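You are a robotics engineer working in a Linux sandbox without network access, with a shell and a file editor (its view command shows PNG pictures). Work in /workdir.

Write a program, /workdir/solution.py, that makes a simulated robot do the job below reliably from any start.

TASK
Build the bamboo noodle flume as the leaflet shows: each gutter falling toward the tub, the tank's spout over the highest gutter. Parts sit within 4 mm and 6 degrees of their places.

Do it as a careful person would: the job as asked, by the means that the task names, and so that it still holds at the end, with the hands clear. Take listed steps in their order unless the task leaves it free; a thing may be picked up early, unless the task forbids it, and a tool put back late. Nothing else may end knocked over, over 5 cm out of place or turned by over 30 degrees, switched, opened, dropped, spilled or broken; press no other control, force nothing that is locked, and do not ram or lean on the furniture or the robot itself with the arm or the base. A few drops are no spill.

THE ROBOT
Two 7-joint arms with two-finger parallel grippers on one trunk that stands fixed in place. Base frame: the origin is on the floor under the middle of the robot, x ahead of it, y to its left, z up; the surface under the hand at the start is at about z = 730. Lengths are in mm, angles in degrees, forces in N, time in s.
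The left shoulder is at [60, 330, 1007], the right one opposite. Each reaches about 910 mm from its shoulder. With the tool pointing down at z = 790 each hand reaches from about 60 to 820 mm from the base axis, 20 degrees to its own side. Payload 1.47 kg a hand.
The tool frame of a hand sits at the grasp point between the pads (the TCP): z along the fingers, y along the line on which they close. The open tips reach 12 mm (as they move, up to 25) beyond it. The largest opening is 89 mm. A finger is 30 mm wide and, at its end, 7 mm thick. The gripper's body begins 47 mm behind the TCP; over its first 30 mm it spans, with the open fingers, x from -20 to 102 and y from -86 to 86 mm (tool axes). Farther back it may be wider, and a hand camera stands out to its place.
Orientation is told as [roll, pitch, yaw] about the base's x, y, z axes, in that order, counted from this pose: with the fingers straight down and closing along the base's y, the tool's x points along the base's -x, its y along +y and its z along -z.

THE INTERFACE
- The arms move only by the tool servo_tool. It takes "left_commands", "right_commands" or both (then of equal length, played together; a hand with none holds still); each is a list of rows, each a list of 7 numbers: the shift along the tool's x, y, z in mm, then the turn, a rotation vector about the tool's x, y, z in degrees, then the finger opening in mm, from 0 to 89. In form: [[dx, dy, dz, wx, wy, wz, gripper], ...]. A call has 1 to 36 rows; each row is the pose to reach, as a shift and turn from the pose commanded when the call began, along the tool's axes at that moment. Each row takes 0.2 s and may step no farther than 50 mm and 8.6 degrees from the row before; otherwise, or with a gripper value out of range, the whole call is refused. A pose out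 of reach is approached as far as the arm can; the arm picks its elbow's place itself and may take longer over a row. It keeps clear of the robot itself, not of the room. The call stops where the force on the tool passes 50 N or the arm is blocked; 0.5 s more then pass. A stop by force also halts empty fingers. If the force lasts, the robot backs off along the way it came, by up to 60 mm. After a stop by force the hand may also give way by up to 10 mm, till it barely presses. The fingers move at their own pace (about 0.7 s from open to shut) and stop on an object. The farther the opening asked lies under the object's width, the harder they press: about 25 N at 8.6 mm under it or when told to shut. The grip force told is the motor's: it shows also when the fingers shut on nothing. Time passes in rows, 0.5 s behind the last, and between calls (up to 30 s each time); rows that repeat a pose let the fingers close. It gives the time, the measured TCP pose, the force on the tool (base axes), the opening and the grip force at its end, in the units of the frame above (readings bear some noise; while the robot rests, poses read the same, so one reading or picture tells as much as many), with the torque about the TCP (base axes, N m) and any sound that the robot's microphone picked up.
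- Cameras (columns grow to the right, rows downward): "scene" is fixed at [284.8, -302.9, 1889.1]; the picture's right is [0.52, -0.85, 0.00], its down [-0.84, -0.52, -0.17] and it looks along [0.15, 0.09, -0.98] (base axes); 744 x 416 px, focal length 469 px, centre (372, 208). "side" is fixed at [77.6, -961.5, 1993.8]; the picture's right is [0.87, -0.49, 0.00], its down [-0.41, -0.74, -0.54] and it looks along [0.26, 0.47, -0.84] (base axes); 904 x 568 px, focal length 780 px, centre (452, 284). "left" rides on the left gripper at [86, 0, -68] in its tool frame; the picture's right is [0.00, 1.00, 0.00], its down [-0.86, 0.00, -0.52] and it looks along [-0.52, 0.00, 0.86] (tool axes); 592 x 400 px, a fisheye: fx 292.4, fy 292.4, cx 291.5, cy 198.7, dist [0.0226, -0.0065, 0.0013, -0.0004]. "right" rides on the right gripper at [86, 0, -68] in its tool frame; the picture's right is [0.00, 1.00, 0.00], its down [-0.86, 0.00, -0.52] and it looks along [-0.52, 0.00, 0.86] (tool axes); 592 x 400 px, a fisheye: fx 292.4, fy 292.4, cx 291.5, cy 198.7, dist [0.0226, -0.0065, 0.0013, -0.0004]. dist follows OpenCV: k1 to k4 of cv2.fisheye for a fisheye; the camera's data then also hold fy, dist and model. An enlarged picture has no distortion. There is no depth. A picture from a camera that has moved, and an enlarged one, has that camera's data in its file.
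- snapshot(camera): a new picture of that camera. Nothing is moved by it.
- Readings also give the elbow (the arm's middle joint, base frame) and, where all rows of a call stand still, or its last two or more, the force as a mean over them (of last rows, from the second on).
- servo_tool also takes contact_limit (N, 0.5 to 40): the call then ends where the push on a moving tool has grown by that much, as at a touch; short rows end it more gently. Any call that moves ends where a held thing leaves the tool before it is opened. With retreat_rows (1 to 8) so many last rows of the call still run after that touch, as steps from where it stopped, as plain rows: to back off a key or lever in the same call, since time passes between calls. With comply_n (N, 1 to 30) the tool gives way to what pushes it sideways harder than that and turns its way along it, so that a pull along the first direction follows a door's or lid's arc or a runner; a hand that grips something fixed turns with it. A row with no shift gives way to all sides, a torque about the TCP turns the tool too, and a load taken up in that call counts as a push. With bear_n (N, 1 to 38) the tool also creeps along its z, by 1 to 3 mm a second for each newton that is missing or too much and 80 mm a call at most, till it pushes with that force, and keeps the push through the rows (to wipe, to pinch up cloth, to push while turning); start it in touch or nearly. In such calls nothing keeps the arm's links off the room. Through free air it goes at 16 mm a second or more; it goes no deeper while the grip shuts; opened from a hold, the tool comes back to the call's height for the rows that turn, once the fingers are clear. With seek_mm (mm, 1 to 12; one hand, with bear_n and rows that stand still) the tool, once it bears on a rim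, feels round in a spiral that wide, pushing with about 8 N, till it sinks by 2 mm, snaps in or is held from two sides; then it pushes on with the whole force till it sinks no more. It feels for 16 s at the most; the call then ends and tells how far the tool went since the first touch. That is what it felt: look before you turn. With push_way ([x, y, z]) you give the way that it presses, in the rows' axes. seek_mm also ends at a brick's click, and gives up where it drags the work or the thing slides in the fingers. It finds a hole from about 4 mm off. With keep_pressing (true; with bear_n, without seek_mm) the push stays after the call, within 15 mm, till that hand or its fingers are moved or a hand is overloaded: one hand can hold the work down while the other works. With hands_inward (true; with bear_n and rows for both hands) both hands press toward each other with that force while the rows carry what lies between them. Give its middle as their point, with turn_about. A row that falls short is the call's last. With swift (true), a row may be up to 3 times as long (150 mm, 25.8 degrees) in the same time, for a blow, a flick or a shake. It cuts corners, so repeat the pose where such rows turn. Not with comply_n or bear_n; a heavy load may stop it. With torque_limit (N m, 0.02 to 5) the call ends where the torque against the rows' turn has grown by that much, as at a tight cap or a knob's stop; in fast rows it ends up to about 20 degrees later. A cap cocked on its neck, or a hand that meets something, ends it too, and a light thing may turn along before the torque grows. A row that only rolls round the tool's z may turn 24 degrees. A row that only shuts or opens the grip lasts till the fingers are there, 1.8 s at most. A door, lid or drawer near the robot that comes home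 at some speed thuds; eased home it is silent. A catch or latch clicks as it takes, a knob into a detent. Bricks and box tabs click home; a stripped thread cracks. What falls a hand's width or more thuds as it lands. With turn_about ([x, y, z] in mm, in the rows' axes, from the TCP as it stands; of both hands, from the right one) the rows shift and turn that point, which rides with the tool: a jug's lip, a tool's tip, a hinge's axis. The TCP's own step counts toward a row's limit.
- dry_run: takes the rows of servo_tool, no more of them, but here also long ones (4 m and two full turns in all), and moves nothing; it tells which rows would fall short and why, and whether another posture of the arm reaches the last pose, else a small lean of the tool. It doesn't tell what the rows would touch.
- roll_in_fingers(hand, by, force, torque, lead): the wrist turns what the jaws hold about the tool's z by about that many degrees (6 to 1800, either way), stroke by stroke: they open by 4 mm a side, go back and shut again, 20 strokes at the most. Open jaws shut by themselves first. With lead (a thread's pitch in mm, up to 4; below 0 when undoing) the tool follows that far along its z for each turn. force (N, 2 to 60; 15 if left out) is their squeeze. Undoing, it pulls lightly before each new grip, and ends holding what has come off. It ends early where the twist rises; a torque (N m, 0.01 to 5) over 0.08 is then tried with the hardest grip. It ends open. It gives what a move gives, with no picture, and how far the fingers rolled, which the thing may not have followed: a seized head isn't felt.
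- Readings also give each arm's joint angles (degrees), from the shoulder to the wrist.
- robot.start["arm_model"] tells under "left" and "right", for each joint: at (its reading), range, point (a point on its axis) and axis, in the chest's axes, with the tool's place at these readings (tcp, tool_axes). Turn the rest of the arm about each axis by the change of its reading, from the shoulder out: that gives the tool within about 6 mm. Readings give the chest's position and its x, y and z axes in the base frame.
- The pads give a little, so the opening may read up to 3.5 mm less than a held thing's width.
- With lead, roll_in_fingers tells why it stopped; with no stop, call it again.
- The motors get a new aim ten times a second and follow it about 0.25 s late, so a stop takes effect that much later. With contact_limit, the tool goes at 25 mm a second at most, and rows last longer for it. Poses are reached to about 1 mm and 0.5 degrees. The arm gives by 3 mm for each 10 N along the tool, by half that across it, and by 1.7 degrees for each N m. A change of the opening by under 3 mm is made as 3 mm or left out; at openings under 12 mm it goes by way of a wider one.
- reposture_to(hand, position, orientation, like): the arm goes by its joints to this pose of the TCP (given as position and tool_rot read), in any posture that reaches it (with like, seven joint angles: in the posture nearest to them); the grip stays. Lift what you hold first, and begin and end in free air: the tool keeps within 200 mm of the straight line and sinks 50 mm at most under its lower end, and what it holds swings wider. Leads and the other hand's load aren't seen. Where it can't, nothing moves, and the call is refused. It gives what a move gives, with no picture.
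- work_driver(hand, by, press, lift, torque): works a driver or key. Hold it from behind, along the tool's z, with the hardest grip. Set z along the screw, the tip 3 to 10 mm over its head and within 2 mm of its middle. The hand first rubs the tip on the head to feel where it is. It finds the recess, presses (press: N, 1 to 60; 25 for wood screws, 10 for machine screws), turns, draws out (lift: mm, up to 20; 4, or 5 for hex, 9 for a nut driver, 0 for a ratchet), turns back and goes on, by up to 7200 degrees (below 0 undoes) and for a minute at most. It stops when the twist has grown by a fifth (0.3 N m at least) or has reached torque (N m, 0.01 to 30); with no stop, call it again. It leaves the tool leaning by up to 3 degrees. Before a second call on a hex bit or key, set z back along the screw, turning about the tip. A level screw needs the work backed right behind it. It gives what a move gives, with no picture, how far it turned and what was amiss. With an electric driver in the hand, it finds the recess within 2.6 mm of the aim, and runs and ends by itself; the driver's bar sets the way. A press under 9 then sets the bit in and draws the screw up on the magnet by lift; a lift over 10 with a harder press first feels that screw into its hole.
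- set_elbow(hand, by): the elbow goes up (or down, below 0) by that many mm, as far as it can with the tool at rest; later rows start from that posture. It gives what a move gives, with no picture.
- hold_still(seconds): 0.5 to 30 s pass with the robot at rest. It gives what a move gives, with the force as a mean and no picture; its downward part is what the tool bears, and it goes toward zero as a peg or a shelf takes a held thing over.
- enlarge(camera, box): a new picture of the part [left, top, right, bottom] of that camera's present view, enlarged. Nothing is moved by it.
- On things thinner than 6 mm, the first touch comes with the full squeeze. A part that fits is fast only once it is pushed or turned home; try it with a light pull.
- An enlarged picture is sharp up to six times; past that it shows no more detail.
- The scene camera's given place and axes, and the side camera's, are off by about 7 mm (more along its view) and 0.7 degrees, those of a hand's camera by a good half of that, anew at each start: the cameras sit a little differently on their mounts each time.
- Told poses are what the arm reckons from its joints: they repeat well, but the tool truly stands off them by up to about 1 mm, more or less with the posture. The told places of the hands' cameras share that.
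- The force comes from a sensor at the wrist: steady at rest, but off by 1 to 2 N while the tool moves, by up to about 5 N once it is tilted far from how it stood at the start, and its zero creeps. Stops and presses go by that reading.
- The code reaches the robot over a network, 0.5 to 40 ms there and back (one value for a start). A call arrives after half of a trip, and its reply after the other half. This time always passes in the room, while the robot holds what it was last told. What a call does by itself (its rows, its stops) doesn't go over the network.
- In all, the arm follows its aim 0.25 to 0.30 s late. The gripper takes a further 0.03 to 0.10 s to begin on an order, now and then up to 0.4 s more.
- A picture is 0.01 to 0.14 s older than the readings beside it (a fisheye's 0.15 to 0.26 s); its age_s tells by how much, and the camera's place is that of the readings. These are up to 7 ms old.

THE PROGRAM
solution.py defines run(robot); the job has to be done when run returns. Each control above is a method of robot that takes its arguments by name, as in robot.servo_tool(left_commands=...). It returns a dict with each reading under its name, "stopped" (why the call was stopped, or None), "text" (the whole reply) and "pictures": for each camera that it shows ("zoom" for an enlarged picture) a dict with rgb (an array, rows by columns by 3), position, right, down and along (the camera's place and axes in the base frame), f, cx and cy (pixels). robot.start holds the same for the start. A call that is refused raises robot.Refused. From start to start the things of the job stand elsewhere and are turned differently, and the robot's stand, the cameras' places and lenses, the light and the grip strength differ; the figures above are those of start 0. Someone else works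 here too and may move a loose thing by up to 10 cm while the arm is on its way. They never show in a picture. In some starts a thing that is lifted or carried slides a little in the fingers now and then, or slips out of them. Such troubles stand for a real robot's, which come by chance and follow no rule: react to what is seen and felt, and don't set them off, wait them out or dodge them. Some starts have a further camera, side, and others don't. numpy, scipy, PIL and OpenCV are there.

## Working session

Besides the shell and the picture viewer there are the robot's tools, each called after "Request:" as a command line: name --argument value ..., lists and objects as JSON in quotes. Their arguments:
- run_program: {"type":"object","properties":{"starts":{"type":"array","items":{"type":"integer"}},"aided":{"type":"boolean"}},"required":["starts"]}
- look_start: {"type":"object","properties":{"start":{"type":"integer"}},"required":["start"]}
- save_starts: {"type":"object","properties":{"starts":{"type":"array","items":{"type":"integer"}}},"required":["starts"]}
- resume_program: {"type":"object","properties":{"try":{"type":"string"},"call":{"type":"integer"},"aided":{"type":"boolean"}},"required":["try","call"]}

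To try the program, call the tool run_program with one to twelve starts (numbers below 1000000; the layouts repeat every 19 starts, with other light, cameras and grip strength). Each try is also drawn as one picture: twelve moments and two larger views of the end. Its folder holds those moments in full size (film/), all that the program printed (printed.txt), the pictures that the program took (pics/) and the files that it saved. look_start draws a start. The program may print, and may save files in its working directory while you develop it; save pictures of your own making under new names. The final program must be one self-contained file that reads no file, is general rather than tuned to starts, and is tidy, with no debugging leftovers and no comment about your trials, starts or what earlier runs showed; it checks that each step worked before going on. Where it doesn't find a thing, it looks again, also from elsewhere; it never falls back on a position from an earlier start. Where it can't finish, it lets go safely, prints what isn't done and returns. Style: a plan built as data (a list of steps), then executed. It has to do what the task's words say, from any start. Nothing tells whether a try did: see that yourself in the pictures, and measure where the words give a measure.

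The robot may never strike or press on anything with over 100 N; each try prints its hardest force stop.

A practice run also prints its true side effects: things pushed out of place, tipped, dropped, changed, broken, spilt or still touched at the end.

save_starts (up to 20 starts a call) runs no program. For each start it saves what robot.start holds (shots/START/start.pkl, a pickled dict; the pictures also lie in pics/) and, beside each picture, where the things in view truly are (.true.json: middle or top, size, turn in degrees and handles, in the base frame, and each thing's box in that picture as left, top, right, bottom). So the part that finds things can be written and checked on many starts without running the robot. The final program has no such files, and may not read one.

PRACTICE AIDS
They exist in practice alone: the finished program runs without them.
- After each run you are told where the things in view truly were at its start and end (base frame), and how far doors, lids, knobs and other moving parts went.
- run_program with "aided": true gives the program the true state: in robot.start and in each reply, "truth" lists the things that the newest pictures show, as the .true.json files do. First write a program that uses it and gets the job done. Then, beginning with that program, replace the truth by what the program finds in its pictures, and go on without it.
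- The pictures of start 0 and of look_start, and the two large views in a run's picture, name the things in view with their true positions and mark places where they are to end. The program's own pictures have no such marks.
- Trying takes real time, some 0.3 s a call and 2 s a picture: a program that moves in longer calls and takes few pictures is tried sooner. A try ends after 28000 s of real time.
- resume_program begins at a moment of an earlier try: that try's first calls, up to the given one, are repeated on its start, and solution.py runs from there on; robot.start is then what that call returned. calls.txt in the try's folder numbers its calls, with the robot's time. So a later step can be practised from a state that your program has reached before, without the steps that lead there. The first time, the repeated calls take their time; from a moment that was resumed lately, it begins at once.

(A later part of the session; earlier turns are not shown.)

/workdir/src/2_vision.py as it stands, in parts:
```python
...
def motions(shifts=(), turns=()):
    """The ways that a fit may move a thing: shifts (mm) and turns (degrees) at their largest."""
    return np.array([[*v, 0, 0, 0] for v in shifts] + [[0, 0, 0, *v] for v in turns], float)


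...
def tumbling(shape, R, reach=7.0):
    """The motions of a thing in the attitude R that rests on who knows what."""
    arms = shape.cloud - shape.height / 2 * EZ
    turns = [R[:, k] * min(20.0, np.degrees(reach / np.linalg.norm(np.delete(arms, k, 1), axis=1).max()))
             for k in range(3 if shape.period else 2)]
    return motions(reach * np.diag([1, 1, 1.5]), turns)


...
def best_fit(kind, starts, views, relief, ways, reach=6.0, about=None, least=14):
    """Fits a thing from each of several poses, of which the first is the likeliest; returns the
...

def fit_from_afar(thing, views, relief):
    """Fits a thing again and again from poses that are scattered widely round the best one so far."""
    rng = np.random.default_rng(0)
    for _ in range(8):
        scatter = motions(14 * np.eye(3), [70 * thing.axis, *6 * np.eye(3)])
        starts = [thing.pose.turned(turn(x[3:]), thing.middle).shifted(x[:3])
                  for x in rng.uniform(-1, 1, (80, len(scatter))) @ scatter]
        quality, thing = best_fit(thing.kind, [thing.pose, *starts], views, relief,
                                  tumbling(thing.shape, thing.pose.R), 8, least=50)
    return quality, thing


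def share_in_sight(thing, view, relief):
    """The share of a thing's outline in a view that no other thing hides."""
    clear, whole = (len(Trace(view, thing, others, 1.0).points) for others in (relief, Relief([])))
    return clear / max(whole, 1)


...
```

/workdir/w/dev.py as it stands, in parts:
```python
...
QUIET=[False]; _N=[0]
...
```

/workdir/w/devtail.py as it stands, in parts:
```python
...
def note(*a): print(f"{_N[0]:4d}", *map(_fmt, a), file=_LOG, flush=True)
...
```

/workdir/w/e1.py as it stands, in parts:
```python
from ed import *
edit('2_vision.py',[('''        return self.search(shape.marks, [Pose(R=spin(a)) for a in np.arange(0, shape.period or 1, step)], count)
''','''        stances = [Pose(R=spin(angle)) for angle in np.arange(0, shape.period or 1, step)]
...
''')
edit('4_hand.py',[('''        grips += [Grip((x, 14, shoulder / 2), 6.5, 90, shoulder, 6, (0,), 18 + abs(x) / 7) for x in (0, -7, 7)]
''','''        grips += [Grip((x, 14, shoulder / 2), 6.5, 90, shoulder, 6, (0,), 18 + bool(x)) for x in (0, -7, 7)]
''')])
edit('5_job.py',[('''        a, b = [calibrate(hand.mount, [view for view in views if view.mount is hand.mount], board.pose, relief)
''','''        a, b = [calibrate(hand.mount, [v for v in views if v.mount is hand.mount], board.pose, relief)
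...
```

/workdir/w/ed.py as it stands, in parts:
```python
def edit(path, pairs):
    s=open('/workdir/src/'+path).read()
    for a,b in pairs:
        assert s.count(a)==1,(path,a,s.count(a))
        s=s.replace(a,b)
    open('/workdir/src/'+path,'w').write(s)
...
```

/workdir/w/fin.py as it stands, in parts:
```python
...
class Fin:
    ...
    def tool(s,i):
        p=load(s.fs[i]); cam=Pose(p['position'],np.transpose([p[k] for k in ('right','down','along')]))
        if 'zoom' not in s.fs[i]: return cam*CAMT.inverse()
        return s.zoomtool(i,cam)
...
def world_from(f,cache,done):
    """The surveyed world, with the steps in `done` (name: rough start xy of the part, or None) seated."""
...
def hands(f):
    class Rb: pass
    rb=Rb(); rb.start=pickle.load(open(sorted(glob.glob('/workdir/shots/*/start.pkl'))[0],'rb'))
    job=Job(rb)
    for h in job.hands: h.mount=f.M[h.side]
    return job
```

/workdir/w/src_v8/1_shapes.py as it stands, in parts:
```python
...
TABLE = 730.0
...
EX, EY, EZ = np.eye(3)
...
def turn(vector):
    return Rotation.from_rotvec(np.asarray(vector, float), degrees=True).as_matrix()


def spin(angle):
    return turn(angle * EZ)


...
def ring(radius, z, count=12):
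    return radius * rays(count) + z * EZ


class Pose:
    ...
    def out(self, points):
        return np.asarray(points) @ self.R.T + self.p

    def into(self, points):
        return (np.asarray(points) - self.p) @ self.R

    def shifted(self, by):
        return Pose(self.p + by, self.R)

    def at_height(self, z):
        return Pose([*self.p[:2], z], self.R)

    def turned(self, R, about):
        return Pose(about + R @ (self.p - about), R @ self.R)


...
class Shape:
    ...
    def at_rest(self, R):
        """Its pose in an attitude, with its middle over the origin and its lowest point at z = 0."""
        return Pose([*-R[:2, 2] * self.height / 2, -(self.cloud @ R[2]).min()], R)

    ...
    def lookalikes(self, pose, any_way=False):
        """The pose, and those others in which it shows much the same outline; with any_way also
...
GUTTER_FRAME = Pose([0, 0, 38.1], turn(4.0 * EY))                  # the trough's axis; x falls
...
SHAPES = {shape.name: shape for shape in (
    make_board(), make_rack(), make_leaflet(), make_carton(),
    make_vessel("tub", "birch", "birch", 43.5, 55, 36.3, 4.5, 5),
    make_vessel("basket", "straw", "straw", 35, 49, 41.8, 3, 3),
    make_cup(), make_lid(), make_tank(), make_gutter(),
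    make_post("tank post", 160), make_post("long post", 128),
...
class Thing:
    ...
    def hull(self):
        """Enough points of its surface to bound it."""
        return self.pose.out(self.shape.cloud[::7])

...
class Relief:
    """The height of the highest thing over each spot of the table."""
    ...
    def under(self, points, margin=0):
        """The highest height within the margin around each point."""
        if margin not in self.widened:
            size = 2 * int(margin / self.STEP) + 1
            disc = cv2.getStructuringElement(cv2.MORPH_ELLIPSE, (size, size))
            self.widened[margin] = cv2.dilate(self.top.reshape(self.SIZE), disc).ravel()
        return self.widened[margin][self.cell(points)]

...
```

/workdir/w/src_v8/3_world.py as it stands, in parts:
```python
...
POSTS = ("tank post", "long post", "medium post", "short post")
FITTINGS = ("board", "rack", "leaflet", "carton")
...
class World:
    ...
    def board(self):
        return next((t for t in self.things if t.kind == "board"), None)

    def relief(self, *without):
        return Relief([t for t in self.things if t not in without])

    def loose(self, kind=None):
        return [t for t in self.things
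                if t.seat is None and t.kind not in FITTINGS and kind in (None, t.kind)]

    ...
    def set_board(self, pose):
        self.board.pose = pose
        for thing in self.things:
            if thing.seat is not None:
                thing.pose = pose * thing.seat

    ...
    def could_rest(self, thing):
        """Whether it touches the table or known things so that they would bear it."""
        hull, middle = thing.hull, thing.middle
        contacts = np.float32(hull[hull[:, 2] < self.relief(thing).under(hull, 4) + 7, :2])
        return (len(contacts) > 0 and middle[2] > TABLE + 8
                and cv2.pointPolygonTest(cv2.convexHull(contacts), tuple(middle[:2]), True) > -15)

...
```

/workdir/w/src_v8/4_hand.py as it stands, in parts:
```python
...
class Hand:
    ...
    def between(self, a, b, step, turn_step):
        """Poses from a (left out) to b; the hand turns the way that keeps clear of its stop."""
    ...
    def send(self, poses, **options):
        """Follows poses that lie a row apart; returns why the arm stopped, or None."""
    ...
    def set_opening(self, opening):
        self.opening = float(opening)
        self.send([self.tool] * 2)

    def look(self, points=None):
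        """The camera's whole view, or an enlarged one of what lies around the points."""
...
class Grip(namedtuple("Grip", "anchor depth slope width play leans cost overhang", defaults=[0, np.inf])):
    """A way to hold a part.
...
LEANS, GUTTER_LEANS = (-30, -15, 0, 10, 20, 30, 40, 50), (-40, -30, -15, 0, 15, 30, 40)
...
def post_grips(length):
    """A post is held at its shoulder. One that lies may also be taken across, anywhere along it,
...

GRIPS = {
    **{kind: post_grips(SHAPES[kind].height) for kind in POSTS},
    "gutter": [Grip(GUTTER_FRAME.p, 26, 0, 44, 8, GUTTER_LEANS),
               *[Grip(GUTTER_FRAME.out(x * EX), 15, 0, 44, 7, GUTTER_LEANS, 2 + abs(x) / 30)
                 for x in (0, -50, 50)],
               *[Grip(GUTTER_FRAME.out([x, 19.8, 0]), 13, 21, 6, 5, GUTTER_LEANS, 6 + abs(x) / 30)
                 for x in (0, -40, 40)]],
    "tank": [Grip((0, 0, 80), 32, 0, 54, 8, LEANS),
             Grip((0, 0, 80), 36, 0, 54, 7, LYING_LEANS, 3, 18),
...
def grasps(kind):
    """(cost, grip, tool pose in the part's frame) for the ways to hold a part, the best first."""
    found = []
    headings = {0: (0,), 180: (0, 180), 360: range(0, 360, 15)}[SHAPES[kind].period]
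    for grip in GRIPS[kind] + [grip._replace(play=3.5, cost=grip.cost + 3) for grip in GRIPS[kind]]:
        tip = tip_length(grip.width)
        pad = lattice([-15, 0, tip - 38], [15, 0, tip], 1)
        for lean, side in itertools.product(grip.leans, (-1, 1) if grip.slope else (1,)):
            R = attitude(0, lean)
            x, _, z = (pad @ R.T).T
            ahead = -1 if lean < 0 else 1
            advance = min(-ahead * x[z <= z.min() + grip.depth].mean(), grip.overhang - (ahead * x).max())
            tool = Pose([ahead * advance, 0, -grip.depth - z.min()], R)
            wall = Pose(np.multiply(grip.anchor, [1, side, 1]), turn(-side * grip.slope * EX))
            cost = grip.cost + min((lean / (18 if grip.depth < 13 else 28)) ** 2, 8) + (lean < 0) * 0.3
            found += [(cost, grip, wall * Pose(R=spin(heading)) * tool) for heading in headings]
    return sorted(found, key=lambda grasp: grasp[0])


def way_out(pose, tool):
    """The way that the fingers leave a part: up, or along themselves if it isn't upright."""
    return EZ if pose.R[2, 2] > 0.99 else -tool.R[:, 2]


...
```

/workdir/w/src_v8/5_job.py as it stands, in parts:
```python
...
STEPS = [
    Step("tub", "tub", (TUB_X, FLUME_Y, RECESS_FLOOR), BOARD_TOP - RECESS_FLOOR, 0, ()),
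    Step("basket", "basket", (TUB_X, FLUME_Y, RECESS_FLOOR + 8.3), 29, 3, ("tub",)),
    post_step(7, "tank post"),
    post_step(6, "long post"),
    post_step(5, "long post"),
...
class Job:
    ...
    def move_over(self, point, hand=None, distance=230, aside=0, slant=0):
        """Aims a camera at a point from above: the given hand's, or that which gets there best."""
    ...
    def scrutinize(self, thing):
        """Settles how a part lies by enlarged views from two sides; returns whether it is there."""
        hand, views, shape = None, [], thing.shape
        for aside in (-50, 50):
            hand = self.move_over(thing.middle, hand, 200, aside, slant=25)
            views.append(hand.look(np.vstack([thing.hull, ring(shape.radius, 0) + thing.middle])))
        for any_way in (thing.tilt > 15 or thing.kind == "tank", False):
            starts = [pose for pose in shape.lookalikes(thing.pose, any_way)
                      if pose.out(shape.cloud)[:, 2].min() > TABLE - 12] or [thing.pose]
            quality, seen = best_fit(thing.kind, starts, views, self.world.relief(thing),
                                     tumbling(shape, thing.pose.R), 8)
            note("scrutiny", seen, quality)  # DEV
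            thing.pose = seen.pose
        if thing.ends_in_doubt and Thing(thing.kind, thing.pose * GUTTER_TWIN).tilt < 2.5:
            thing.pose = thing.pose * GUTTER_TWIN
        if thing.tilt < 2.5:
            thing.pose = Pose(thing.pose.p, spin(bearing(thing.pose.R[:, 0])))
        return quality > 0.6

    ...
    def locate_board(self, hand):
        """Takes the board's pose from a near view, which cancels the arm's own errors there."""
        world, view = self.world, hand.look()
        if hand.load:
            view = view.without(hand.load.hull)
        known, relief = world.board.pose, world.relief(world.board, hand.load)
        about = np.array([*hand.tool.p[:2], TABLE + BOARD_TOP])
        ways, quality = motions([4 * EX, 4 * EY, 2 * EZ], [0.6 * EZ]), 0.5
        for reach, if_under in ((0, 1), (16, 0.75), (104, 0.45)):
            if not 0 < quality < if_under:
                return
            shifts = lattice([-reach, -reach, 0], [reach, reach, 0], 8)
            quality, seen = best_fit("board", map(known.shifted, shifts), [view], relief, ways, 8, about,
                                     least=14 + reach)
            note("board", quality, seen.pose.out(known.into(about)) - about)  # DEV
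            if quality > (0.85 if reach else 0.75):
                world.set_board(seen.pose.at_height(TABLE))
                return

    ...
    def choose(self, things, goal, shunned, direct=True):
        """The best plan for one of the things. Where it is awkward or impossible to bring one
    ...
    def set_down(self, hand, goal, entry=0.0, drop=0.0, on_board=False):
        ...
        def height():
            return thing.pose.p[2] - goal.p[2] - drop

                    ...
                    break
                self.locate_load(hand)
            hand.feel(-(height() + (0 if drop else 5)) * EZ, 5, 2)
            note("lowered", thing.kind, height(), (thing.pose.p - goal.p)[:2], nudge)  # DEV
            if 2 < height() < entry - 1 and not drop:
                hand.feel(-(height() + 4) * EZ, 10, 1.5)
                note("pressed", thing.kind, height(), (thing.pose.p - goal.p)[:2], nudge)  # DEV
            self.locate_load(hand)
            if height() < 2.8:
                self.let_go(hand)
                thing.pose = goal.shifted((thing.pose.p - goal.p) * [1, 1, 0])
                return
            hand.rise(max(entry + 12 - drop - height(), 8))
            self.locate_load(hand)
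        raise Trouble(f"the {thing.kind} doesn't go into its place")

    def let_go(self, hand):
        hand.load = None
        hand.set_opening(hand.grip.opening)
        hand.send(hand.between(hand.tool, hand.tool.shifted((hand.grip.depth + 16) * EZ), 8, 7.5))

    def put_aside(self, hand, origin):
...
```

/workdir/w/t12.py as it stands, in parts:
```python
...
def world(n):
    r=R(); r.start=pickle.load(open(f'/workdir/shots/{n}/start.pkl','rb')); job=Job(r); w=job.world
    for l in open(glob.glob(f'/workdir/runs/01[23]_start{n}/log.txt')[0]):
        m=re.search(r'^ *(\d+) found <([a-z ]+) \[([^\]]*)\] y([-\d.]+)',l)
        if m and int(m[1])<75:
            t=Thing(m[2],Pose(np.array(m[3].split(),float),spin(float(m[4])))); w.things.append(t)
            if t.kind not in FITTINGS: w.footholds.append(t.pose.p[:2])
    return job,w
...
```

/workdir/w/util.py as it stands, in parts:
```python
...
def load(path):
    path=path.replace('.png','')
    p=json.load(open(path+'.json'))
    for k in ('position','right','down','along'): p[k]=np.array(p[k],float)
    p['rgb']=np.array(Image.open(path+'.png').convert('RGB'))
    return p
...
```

```bash
cd /workdir/w && sed -n 140,160p ../src/5_job.py && python3 - <<'E'
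from ed import edit,between
between('2_vision.py','def fit_from_afar','def share_in_sight','''def fit_tumbled(thing, starts, views, relief):
    """Fits a thing, free to move every way, from those of the poses that aren't sunk in the table."""
    starts = [pose for pose in starts if Thing(thing.kind, pose).hull[:, 2].min() > TABLE - 12]
    return best_fit(thing.kind, starts or [thing.pose], views, relief, tumbling(thing.shape, thing.pose.R), 8)


def fit_lookalikes(thing, views, relief):
    for any_way in (thing.tilt > 15 or thing.kind == "tank", False):
        quality, thing = fit_tumbled(thing, thing.shape.lookalikes(thing.pose, any_way), views, relief)
    return quality, thing


def fit_from_afar(thing, views, relief):
    """Fits a thing again and again from poses that are scattered widely round the best one so far."""
    rng = np.random.default_rng(0)
    for _ in range(8):
        scatter = motions(14 * np.eye(3), [70 * thing.axis, *6 * np.eye(3)])
        starts = [thing.pose.turned(turn(x[3:]), thing.middle).shifted(x[:3])
                  for x in rng.uniform(-1, 1, (80, len(scatter))) @ scatter]
        _, thing = fit_tumbled(thing, [thing.pose, *starts], views, relief)
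    return fit_lookalikes(thing, views, relief)


''')
between('5_job.py','        hand, views, shape = None, [], thing.shape','        if thing.ends_in_doubt and','''        hand, views, relief = None, [], self.world.relief(thing)
        for aside in (-50, 50):
            hand = self.move_over(thing.middle, hand, 200, aside, slant=25)
            views.append(hand.look(np.vstack([thing.hull, ring(thing.shape.radius, 0) + thing.middle])))
        quality, seen = fit_lookalikes(thing, views, relief)
        note("scrutiny", seen, quality)  # DEV
        if quality < 0.85:
            other = fit_from_afar(seen, views, relief)
            note("afar", other[1], other[0])  # DEV
            if other[0] > max(quality, 0.8) and self.world.could_rest(other[1]):
                quality, seen = other
        thing.pose = seen.pose
''')
edit('5_job.py',[
('known, relief = world.board.pose, world.relief(world.board, hand.load)','known, relief = world.board.pose.at_height(TABLE), world.relief(world.board, hand.load)'),
('world.set_board(seen.pose.at_height(TABLE))','world.set_board(seen.pose)'),
('            if height() < 2.8:','            if height() < (2.8 if on_board else 7):'),
('''        hand.load = None
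        hand.set_opening(hand.grip.opening)
        hand.send(hand.between(hand.tool, hand.tool.shifted((hand.grip.depth + 16) * EZ), 8, 7.5))
''','''        back, hand.load = way_out(hand.load.pose, hand.tool), None
        hand.set_opening(hand.grip.opening)
        hand.send(hand.between(hand.tool, hand.tool.shifted((hand.grip.depth + 16) * back), 8, 7.5))
''')])
edit('4_hand.py',[
('''GRIPS = {
    **{kind: post_grips(SHAPES[kind].height) for kind in POSTS},
    "gutter": [Grip(GUTTER_FRAME.p, 26, 0, 44, 8, GUTTER_LEANS),
               *[Grip(GUTTER_FRAME.out(x * EX), 15, 0, 44, 7, GUTTER_LEANS, 2 + abs(x) / 30)
                 for x in (0, -50, 50)],
               *[Grip(GUTTER_FRAME.out([x, 19.8, 0]), 13, 21, 6, 5, GUTTER_LEANS, 6 + abs(x) / 30)
                 for x in (0, -40, 40)]],
''','''def gutter_grips():
    """A gutter is held across its rims. One that lies on its side is pinched by its upper wall:
    the deeper the pinch, which then passes between the feet, the more upright is the hand."""
    grips = [Grip(GUTTER_FRAME.p, 26, 0, 44, 8, GUTTER_LEANS)]
    grips += [Grip(GUTTER_FRAME.out(x * EX), 15, 0, 44, 7, GUTTER_LEANS, 2 + abs(x) / 30) for x in (0, -50, 50)]
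    grips += [Grip(GUTTER_FRAME.out([x, 19.8, 0]), 13, 21, 6, 5, GUTTER_LEANS, 6 + abs(x) / 30)
              for x in (0, -40, 40)]
    for slope, depth in ((38, 22), (51, 27), (70, 31)):
        width = 22 - 18 * np.cos(np.radians(slope))
        anchor = GUTTER_FRAME.out(18 * EY + turn(-slope * EX) @ (width / 2 * EY))
        grips.append(Grip(anchor, depth, slope, width, 5, GUTTER_LEANS[1:-1], 5 + slope / 12))
    return grips


GRIPS = {
    **{kind: post_grips(SHAPES[kind].height) for kind in POSTS},
    "gutter": gutter_grips(),
'''),
('''            wall = Pose(np.multiply(grip.anchor, [1, side, 1]), turn(-side * grip.slope * EX))
''','''            fall = GUTTER_FRAME.R if kind == "gutter" and grip.slope else np.eye(3)
            wall = Pose(np.multiply(grip.anchor, [1, side, 1]), fall @ turn(-side * grip.slope * EX))
'''),
('''    """The way that the fingers leave a part: up, or along themselves if it isn't upright."""
    return EZ if pose.R[2, 2] > 0.99 else -tool.R[:, 2]
''','''    """The way that the fingers leave a part: up, or along themselves if it isn't upright or if
    one of them is under it."""
    return EZ if pose.R[2, 2] > 0.99 and abs(tool.R[2, 1]) < 0.5 else -tool.R[:, 2]
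''')])
E
cat > t41.py <<'E'
from fin import *
from multiprocessing import Pool
QUIET[0]=True
def case(k):
    cv2.setNumThreads(1); rng=np.random.default_rng(k)
    name=['102','103'][k%2]; f=Fin('027_start'+name); n=9+k//2%3
    w=world_from(f,f'/tmp/w{name}.pkl',[s.name for s in STEPS[:n]]); job=hands(f); job.world=w
    g=w.loose('gutter')[0]; rel=w.relief(g); fit_=Relief([t for t in w.things if t.kind in FITTINGS])
    while True:
        roll=rng.choice([-1,1])*rng.choice([74,74,74,58,40]); R=spin(90+rng.normal(0,12))@turn(roll*EX)
        at=w.board.pose.out([rng.uniform(-200,160),rng.uniform(-190,140),0])
        g.pose=Pose(at,np.eye(3))*g.shape.at_rest(R); h=g.hull
        g.pose=g.pose.shifted((fit_.under(h)-h[:,2]).max()*EZ); h=g.hull
        if (rel.under(h)<=fit_.under(h)).all() and w.could_rest(g): break
    goal=w.board.pose*Pose(STEPS[n].seat); out=[]
    for slopes in ((0,21),(0,21,38,51,70)):
        GRIPS['gutter']=[x for x in gutter_grips() if x.slope in slopes]; grasps.cache_clear()
        p=job.choose([g],goal,[]); out.append(p)
    s=lambda p:'none' if p is None else f'{p.cost:.0f} s{p.grip.slope} {"lie" if p.goal.R[2,2]<.9 else "up"}'
    q=w.board.pose.into(g.middle); face='far' if g.pose.R[0,2]>0 else 'near'
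    print(k,n,f'y{q[1]:.0f} x{q[0]:.0f} z{q[2]:.0f} roll{abs(roll)} {face}:',s(out[0]),'|',s(out[1]),flush=True); return [p is not None for p in out]
with Pool(2) as p: print(np.mean(p.map(case,range(60),1),0))
E
OMP_NUM_THREADS=1 OPENBLAS_NUM_THREADS=1 timeout 570 python3 t41.py
```

```text
        return hand

    def scrutinize(self, thing):
        """Settles how a part lies by enlarged views from two sides; returns whether it is there."""
        hand, views, shape = None, [], thing.shape
        for aside in (-50, 50):
            hand = self.move_over(thing.middle, hand, 200, aside, slant=25)
            views.append(hand.look(np.vstack([thing.hull, ring(shape.radius, 0) + thing.middle])))
        for any_way in (thing.tilt > 15 or thing.kind == "tank", False):
            starts = [pose for pose in shape.lookalikes(thing.pose, any_way)
                      if pose.out(shape.cloud)[:, 2].min() > TABLE - 12] or [thing.pose]
            quality, seen = best_fit(thing.kind, starts, views, self.world.relief(thing),
                                     tumbling(shape, thing.pose.R), 8)
            note("scrutiny", seen, quality)  # DEV
            thing.pose = seen.pose
        if thing.ends_in_doubt and Thing(thing.kind, thing.pose * GUTTER_TWIN).tilt < 2.5:
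            thing.pose = thing.pose * GUTTER_TWIN
        if thing.tilt < 2.5:
            thing.pose = Pose(thing.pose.p, spin(bearing(thing.pose.R[:, 0])))
        return quality > 0.6

0 9 y-189 x94 z19 roll74 far: 11 s21 up | 11 s21 up
2 10 y-160 x93 z39 roll74 far: 17 s21 up | 13 s38 up
1 9 y123 x-148 z19 roll74 near: none | 31 s70 lie
3 10 y-137 x-28 z39 roll74 near: 14 s21 up | 14 s21 up
4 11 y-163 x151 z33 roll40 far: 13 s0 up | 13 s0 up
5 11 y-96 x-14 z42 roll40 far: 12 s21 up | 12 s21 up
6 9 y-66 x-67 z39 roll74 near: 15 s21 up | 15 s21 up
7 9 y-116 x79 z42 roll58 far: 12 s21 up | 12 s21 up
8 10 y-67 x-42 z44 roll40 far: 11 s21 up | 11 s21 up
9 10 y113 x110 z22 roll58 far: none | 16 s51 up
10 11 y-141 x98 z44 roll40 far: 11 s0 up | 11 s0 up
11 11 y-147 x-175 z38 roll74 near: 11 s21 up | 11 s21 up
12 9 y-131 x-132 z39 roll74 far: none | 13 s38 up
14 10 y94 x53 z34 roll40 near: 14 s21 up | 14 s21 up
13 9 y-104 x92 z44 roll40 far: 8 s0 up | 8 s0 up
16 11 y-75 x-166 z39 roll74 far: none | 29 s70 lie
15 10 y-175 x-76 z34 roll58 far: 12 s21 up | 12 s21 up
17 11 y-69 x1 z44 roll40 far: none | 13 s38 up
18 9 y-163 x-99 z39 roll74 far: 12 s21 up | 12 s21 up
19 9 y-170 x-101 z38 roll74 far: 18 s21 up | 15 s38 up
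20 10 y135 x-164 z19 roll74 near: none | 32 s70 lie
21 10 y-161 x56 z41 roll58 near: 14 s21 up | 14 s21 up
23 11 y-152 x-154 z41 roll58 near: 11 s21 up | 11 s21 up
22 11 y73 x-122 z39 roll74 near: none | none
24 9 y-23 x7 z39 roll74 near: 21 s21 up | 21 s21 up
26 10 y-134 x28 z44 roll40 far: 10 s0 up | 10 s0 up
25 9 y-69 x-122 z39 roll74 far: none | 29 s70 lie
27 10 y-83 x-156 z41 roll58 near: 13 s21 up | 13 s21 up
28 11 y-179 x76 z24 roll40 far: 13 s21 up | 13 s21 up
30 9 y63 x-28 z44 roll40 far: none | 16 s38 up
29 11 y-102 x-13 z37 roll74 far: none | 22 s51 up
32 10 y-83 x-64 z39 roll74 far: none | 22 s51 up
31 9 y-34 x42 z44 roll40 far: 13 s21 up | 13 s21 up
33 10 y-106 x127 z37 roll74 far: none | 15 s51 up
34 11 y140 x113 z21 roll58 near: none | 16 s38 up
36 9 y-57 x122 z39 roll74 near: none | 20 s51 up
35 11 y122 x137 z19 roll74 near: none | 33 s70 lie
37 9 y-169 x153 z37 roll74 near: none | 24 s51 up
38 10 y-177 x136 z19 roll74 near: 16 s21 up | 16 s21 up
39 10 y-89 x-151 z39 roll74 far: none | 21 s51 up
40 11 y-170 x139 z36 roll58 far: 14 s21 up | 14 s21 up
41 11 y83 x-155 z44 roll40 far: 18 s21 up | 18 s21 up
43 9 y87 x-193 z42 roll58 far: 37 s21 lie | 22 s51 up
42 9 y116 x-67 z19 roll74 far: none | 32 s70 lie
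44 10 y130 x-54 z19 roll74 far: none | none
45 10 y78 x75 z37 roll74 far: none | 24 s51 up
47 11 y-156 x-33 z41 roll58 near: 10 s0 up | 10 s0 up
46 11 y-82 x-60 z39 roll74 far: none | 28 s70 lie
48 9 y-75 x-135 z38 roll74 near: 14 s21 up | 14 s21 up
49 9 y139 x79 z22 roll58 far: none | 18 s51 up
51 10 y137 x-55 z19 roll74 near: none | 17 s51 up
50 10 y131 x-3 z22 roll58 far: none | 29 s70 lie
52 11 y-188 x-13 z22 roll58 far: 14 s21 up | 14 s21 up
53 11 y118 x-81 z19 roll74 far: none | 31 s70 lie
54 9 y-148 x40 z38 roll74 far: 13 s21 up | 13 s21 up
56 10 y-71 x18 z39 roll74 near: 17 s21 up | 17 s21 up
55 9 y123 x54 z19 roll74 far: none | 28 s70 lie
57 10 y-78 x103 z41 roll58 near: 12 s21 up | 12 s21 up
58 11 y-121 x-112 z39 roll74 far: none | 18 s51 up
59 11 y-65 x-158 z39 roll74 far: none | 28 s70 lie
[0.53 0.97]
```

```bash
cd /workdir; ls; wc -l src/*.py; cat w/build.py; cat w/drop.py
```

```text
pics
runs
shots
solution.py
src
start0
w
   475 src/1_shapes.py
   373 src/2_vision.py
   171 src/3_world.py
   477 src/4_hand.py
   584 src/5_job.py
  2080 total
import glob,sys
src=''.join(open(f).read() for f in sorted(glob.glob('/workdir/src/[1-9]_*.py')))
if 'final' in sys.argv: src=''.join(l for l in src.splitlines(True) if not l.rstrip().endswith('# DEV'))
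else: src+=open('/workdir/w/devtail.py').read()
if 'drop' in sys.argv: src+=f'DROP = {sys.argv[2]}\n'+open('/workdir/w/drop.py').read()
open('/workdir/solution.py','w').write(src); compile(src,'solution.py','exec'); print(len(src.splitlines()),'lines')


_rng = np.random.default_rng(_tm.time_ns() % 2**32)
_dropped = Counter()
_travel = Hand.travel
def _dropping(self, goal, relief, floor=None, careful=False):
    kind = self.load.kind if self.load else None
    if kind and _dropped[kind] < STOCK[kind] and self.load.tilt < 5 and not getattr(self, "just", 0) and _rng.random() < DROP.get(kind, DROP[None]):
        _dropped[kind] += 1; self.just = 1
        track = self.route(goal, relief, TABLE + 70) + [goal]
        poses = [p for a, b in zip((self.tool, *track), track) for p in self.between(a, b, 30, 7.5)]
        k = int(_rng.integers(2, len(poses) + 1)); poses += [poses[-1]] * 3
        if k > 12: self.send(poses[:k - 12]); poses = poses[k - 12:]; k = 12
        rows, undo = [], self.tool.inverse()
        for i, pose in enumerate(poses[:k + 2]):
            m = undo * pose
            rows.append([*map(float, m.p), *map(float, Rotation.from_matrix(m.R).as_rotvec(degrees=True)), self.opening if i < k - 1 else self.grip.width + 8])
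        self.read(self.robot.servo_tool(**{f"{self.side}_commands": rows})); self.opening = self.grip.width + 8
        note("DROP", kind, self.load)
        raise Slipped(f"the {kind} was dropped on purpose")
    if kind: self.just = 0
    return _travel(self, goal, relief, floor, careful)
Hand.travel = _dropping
```

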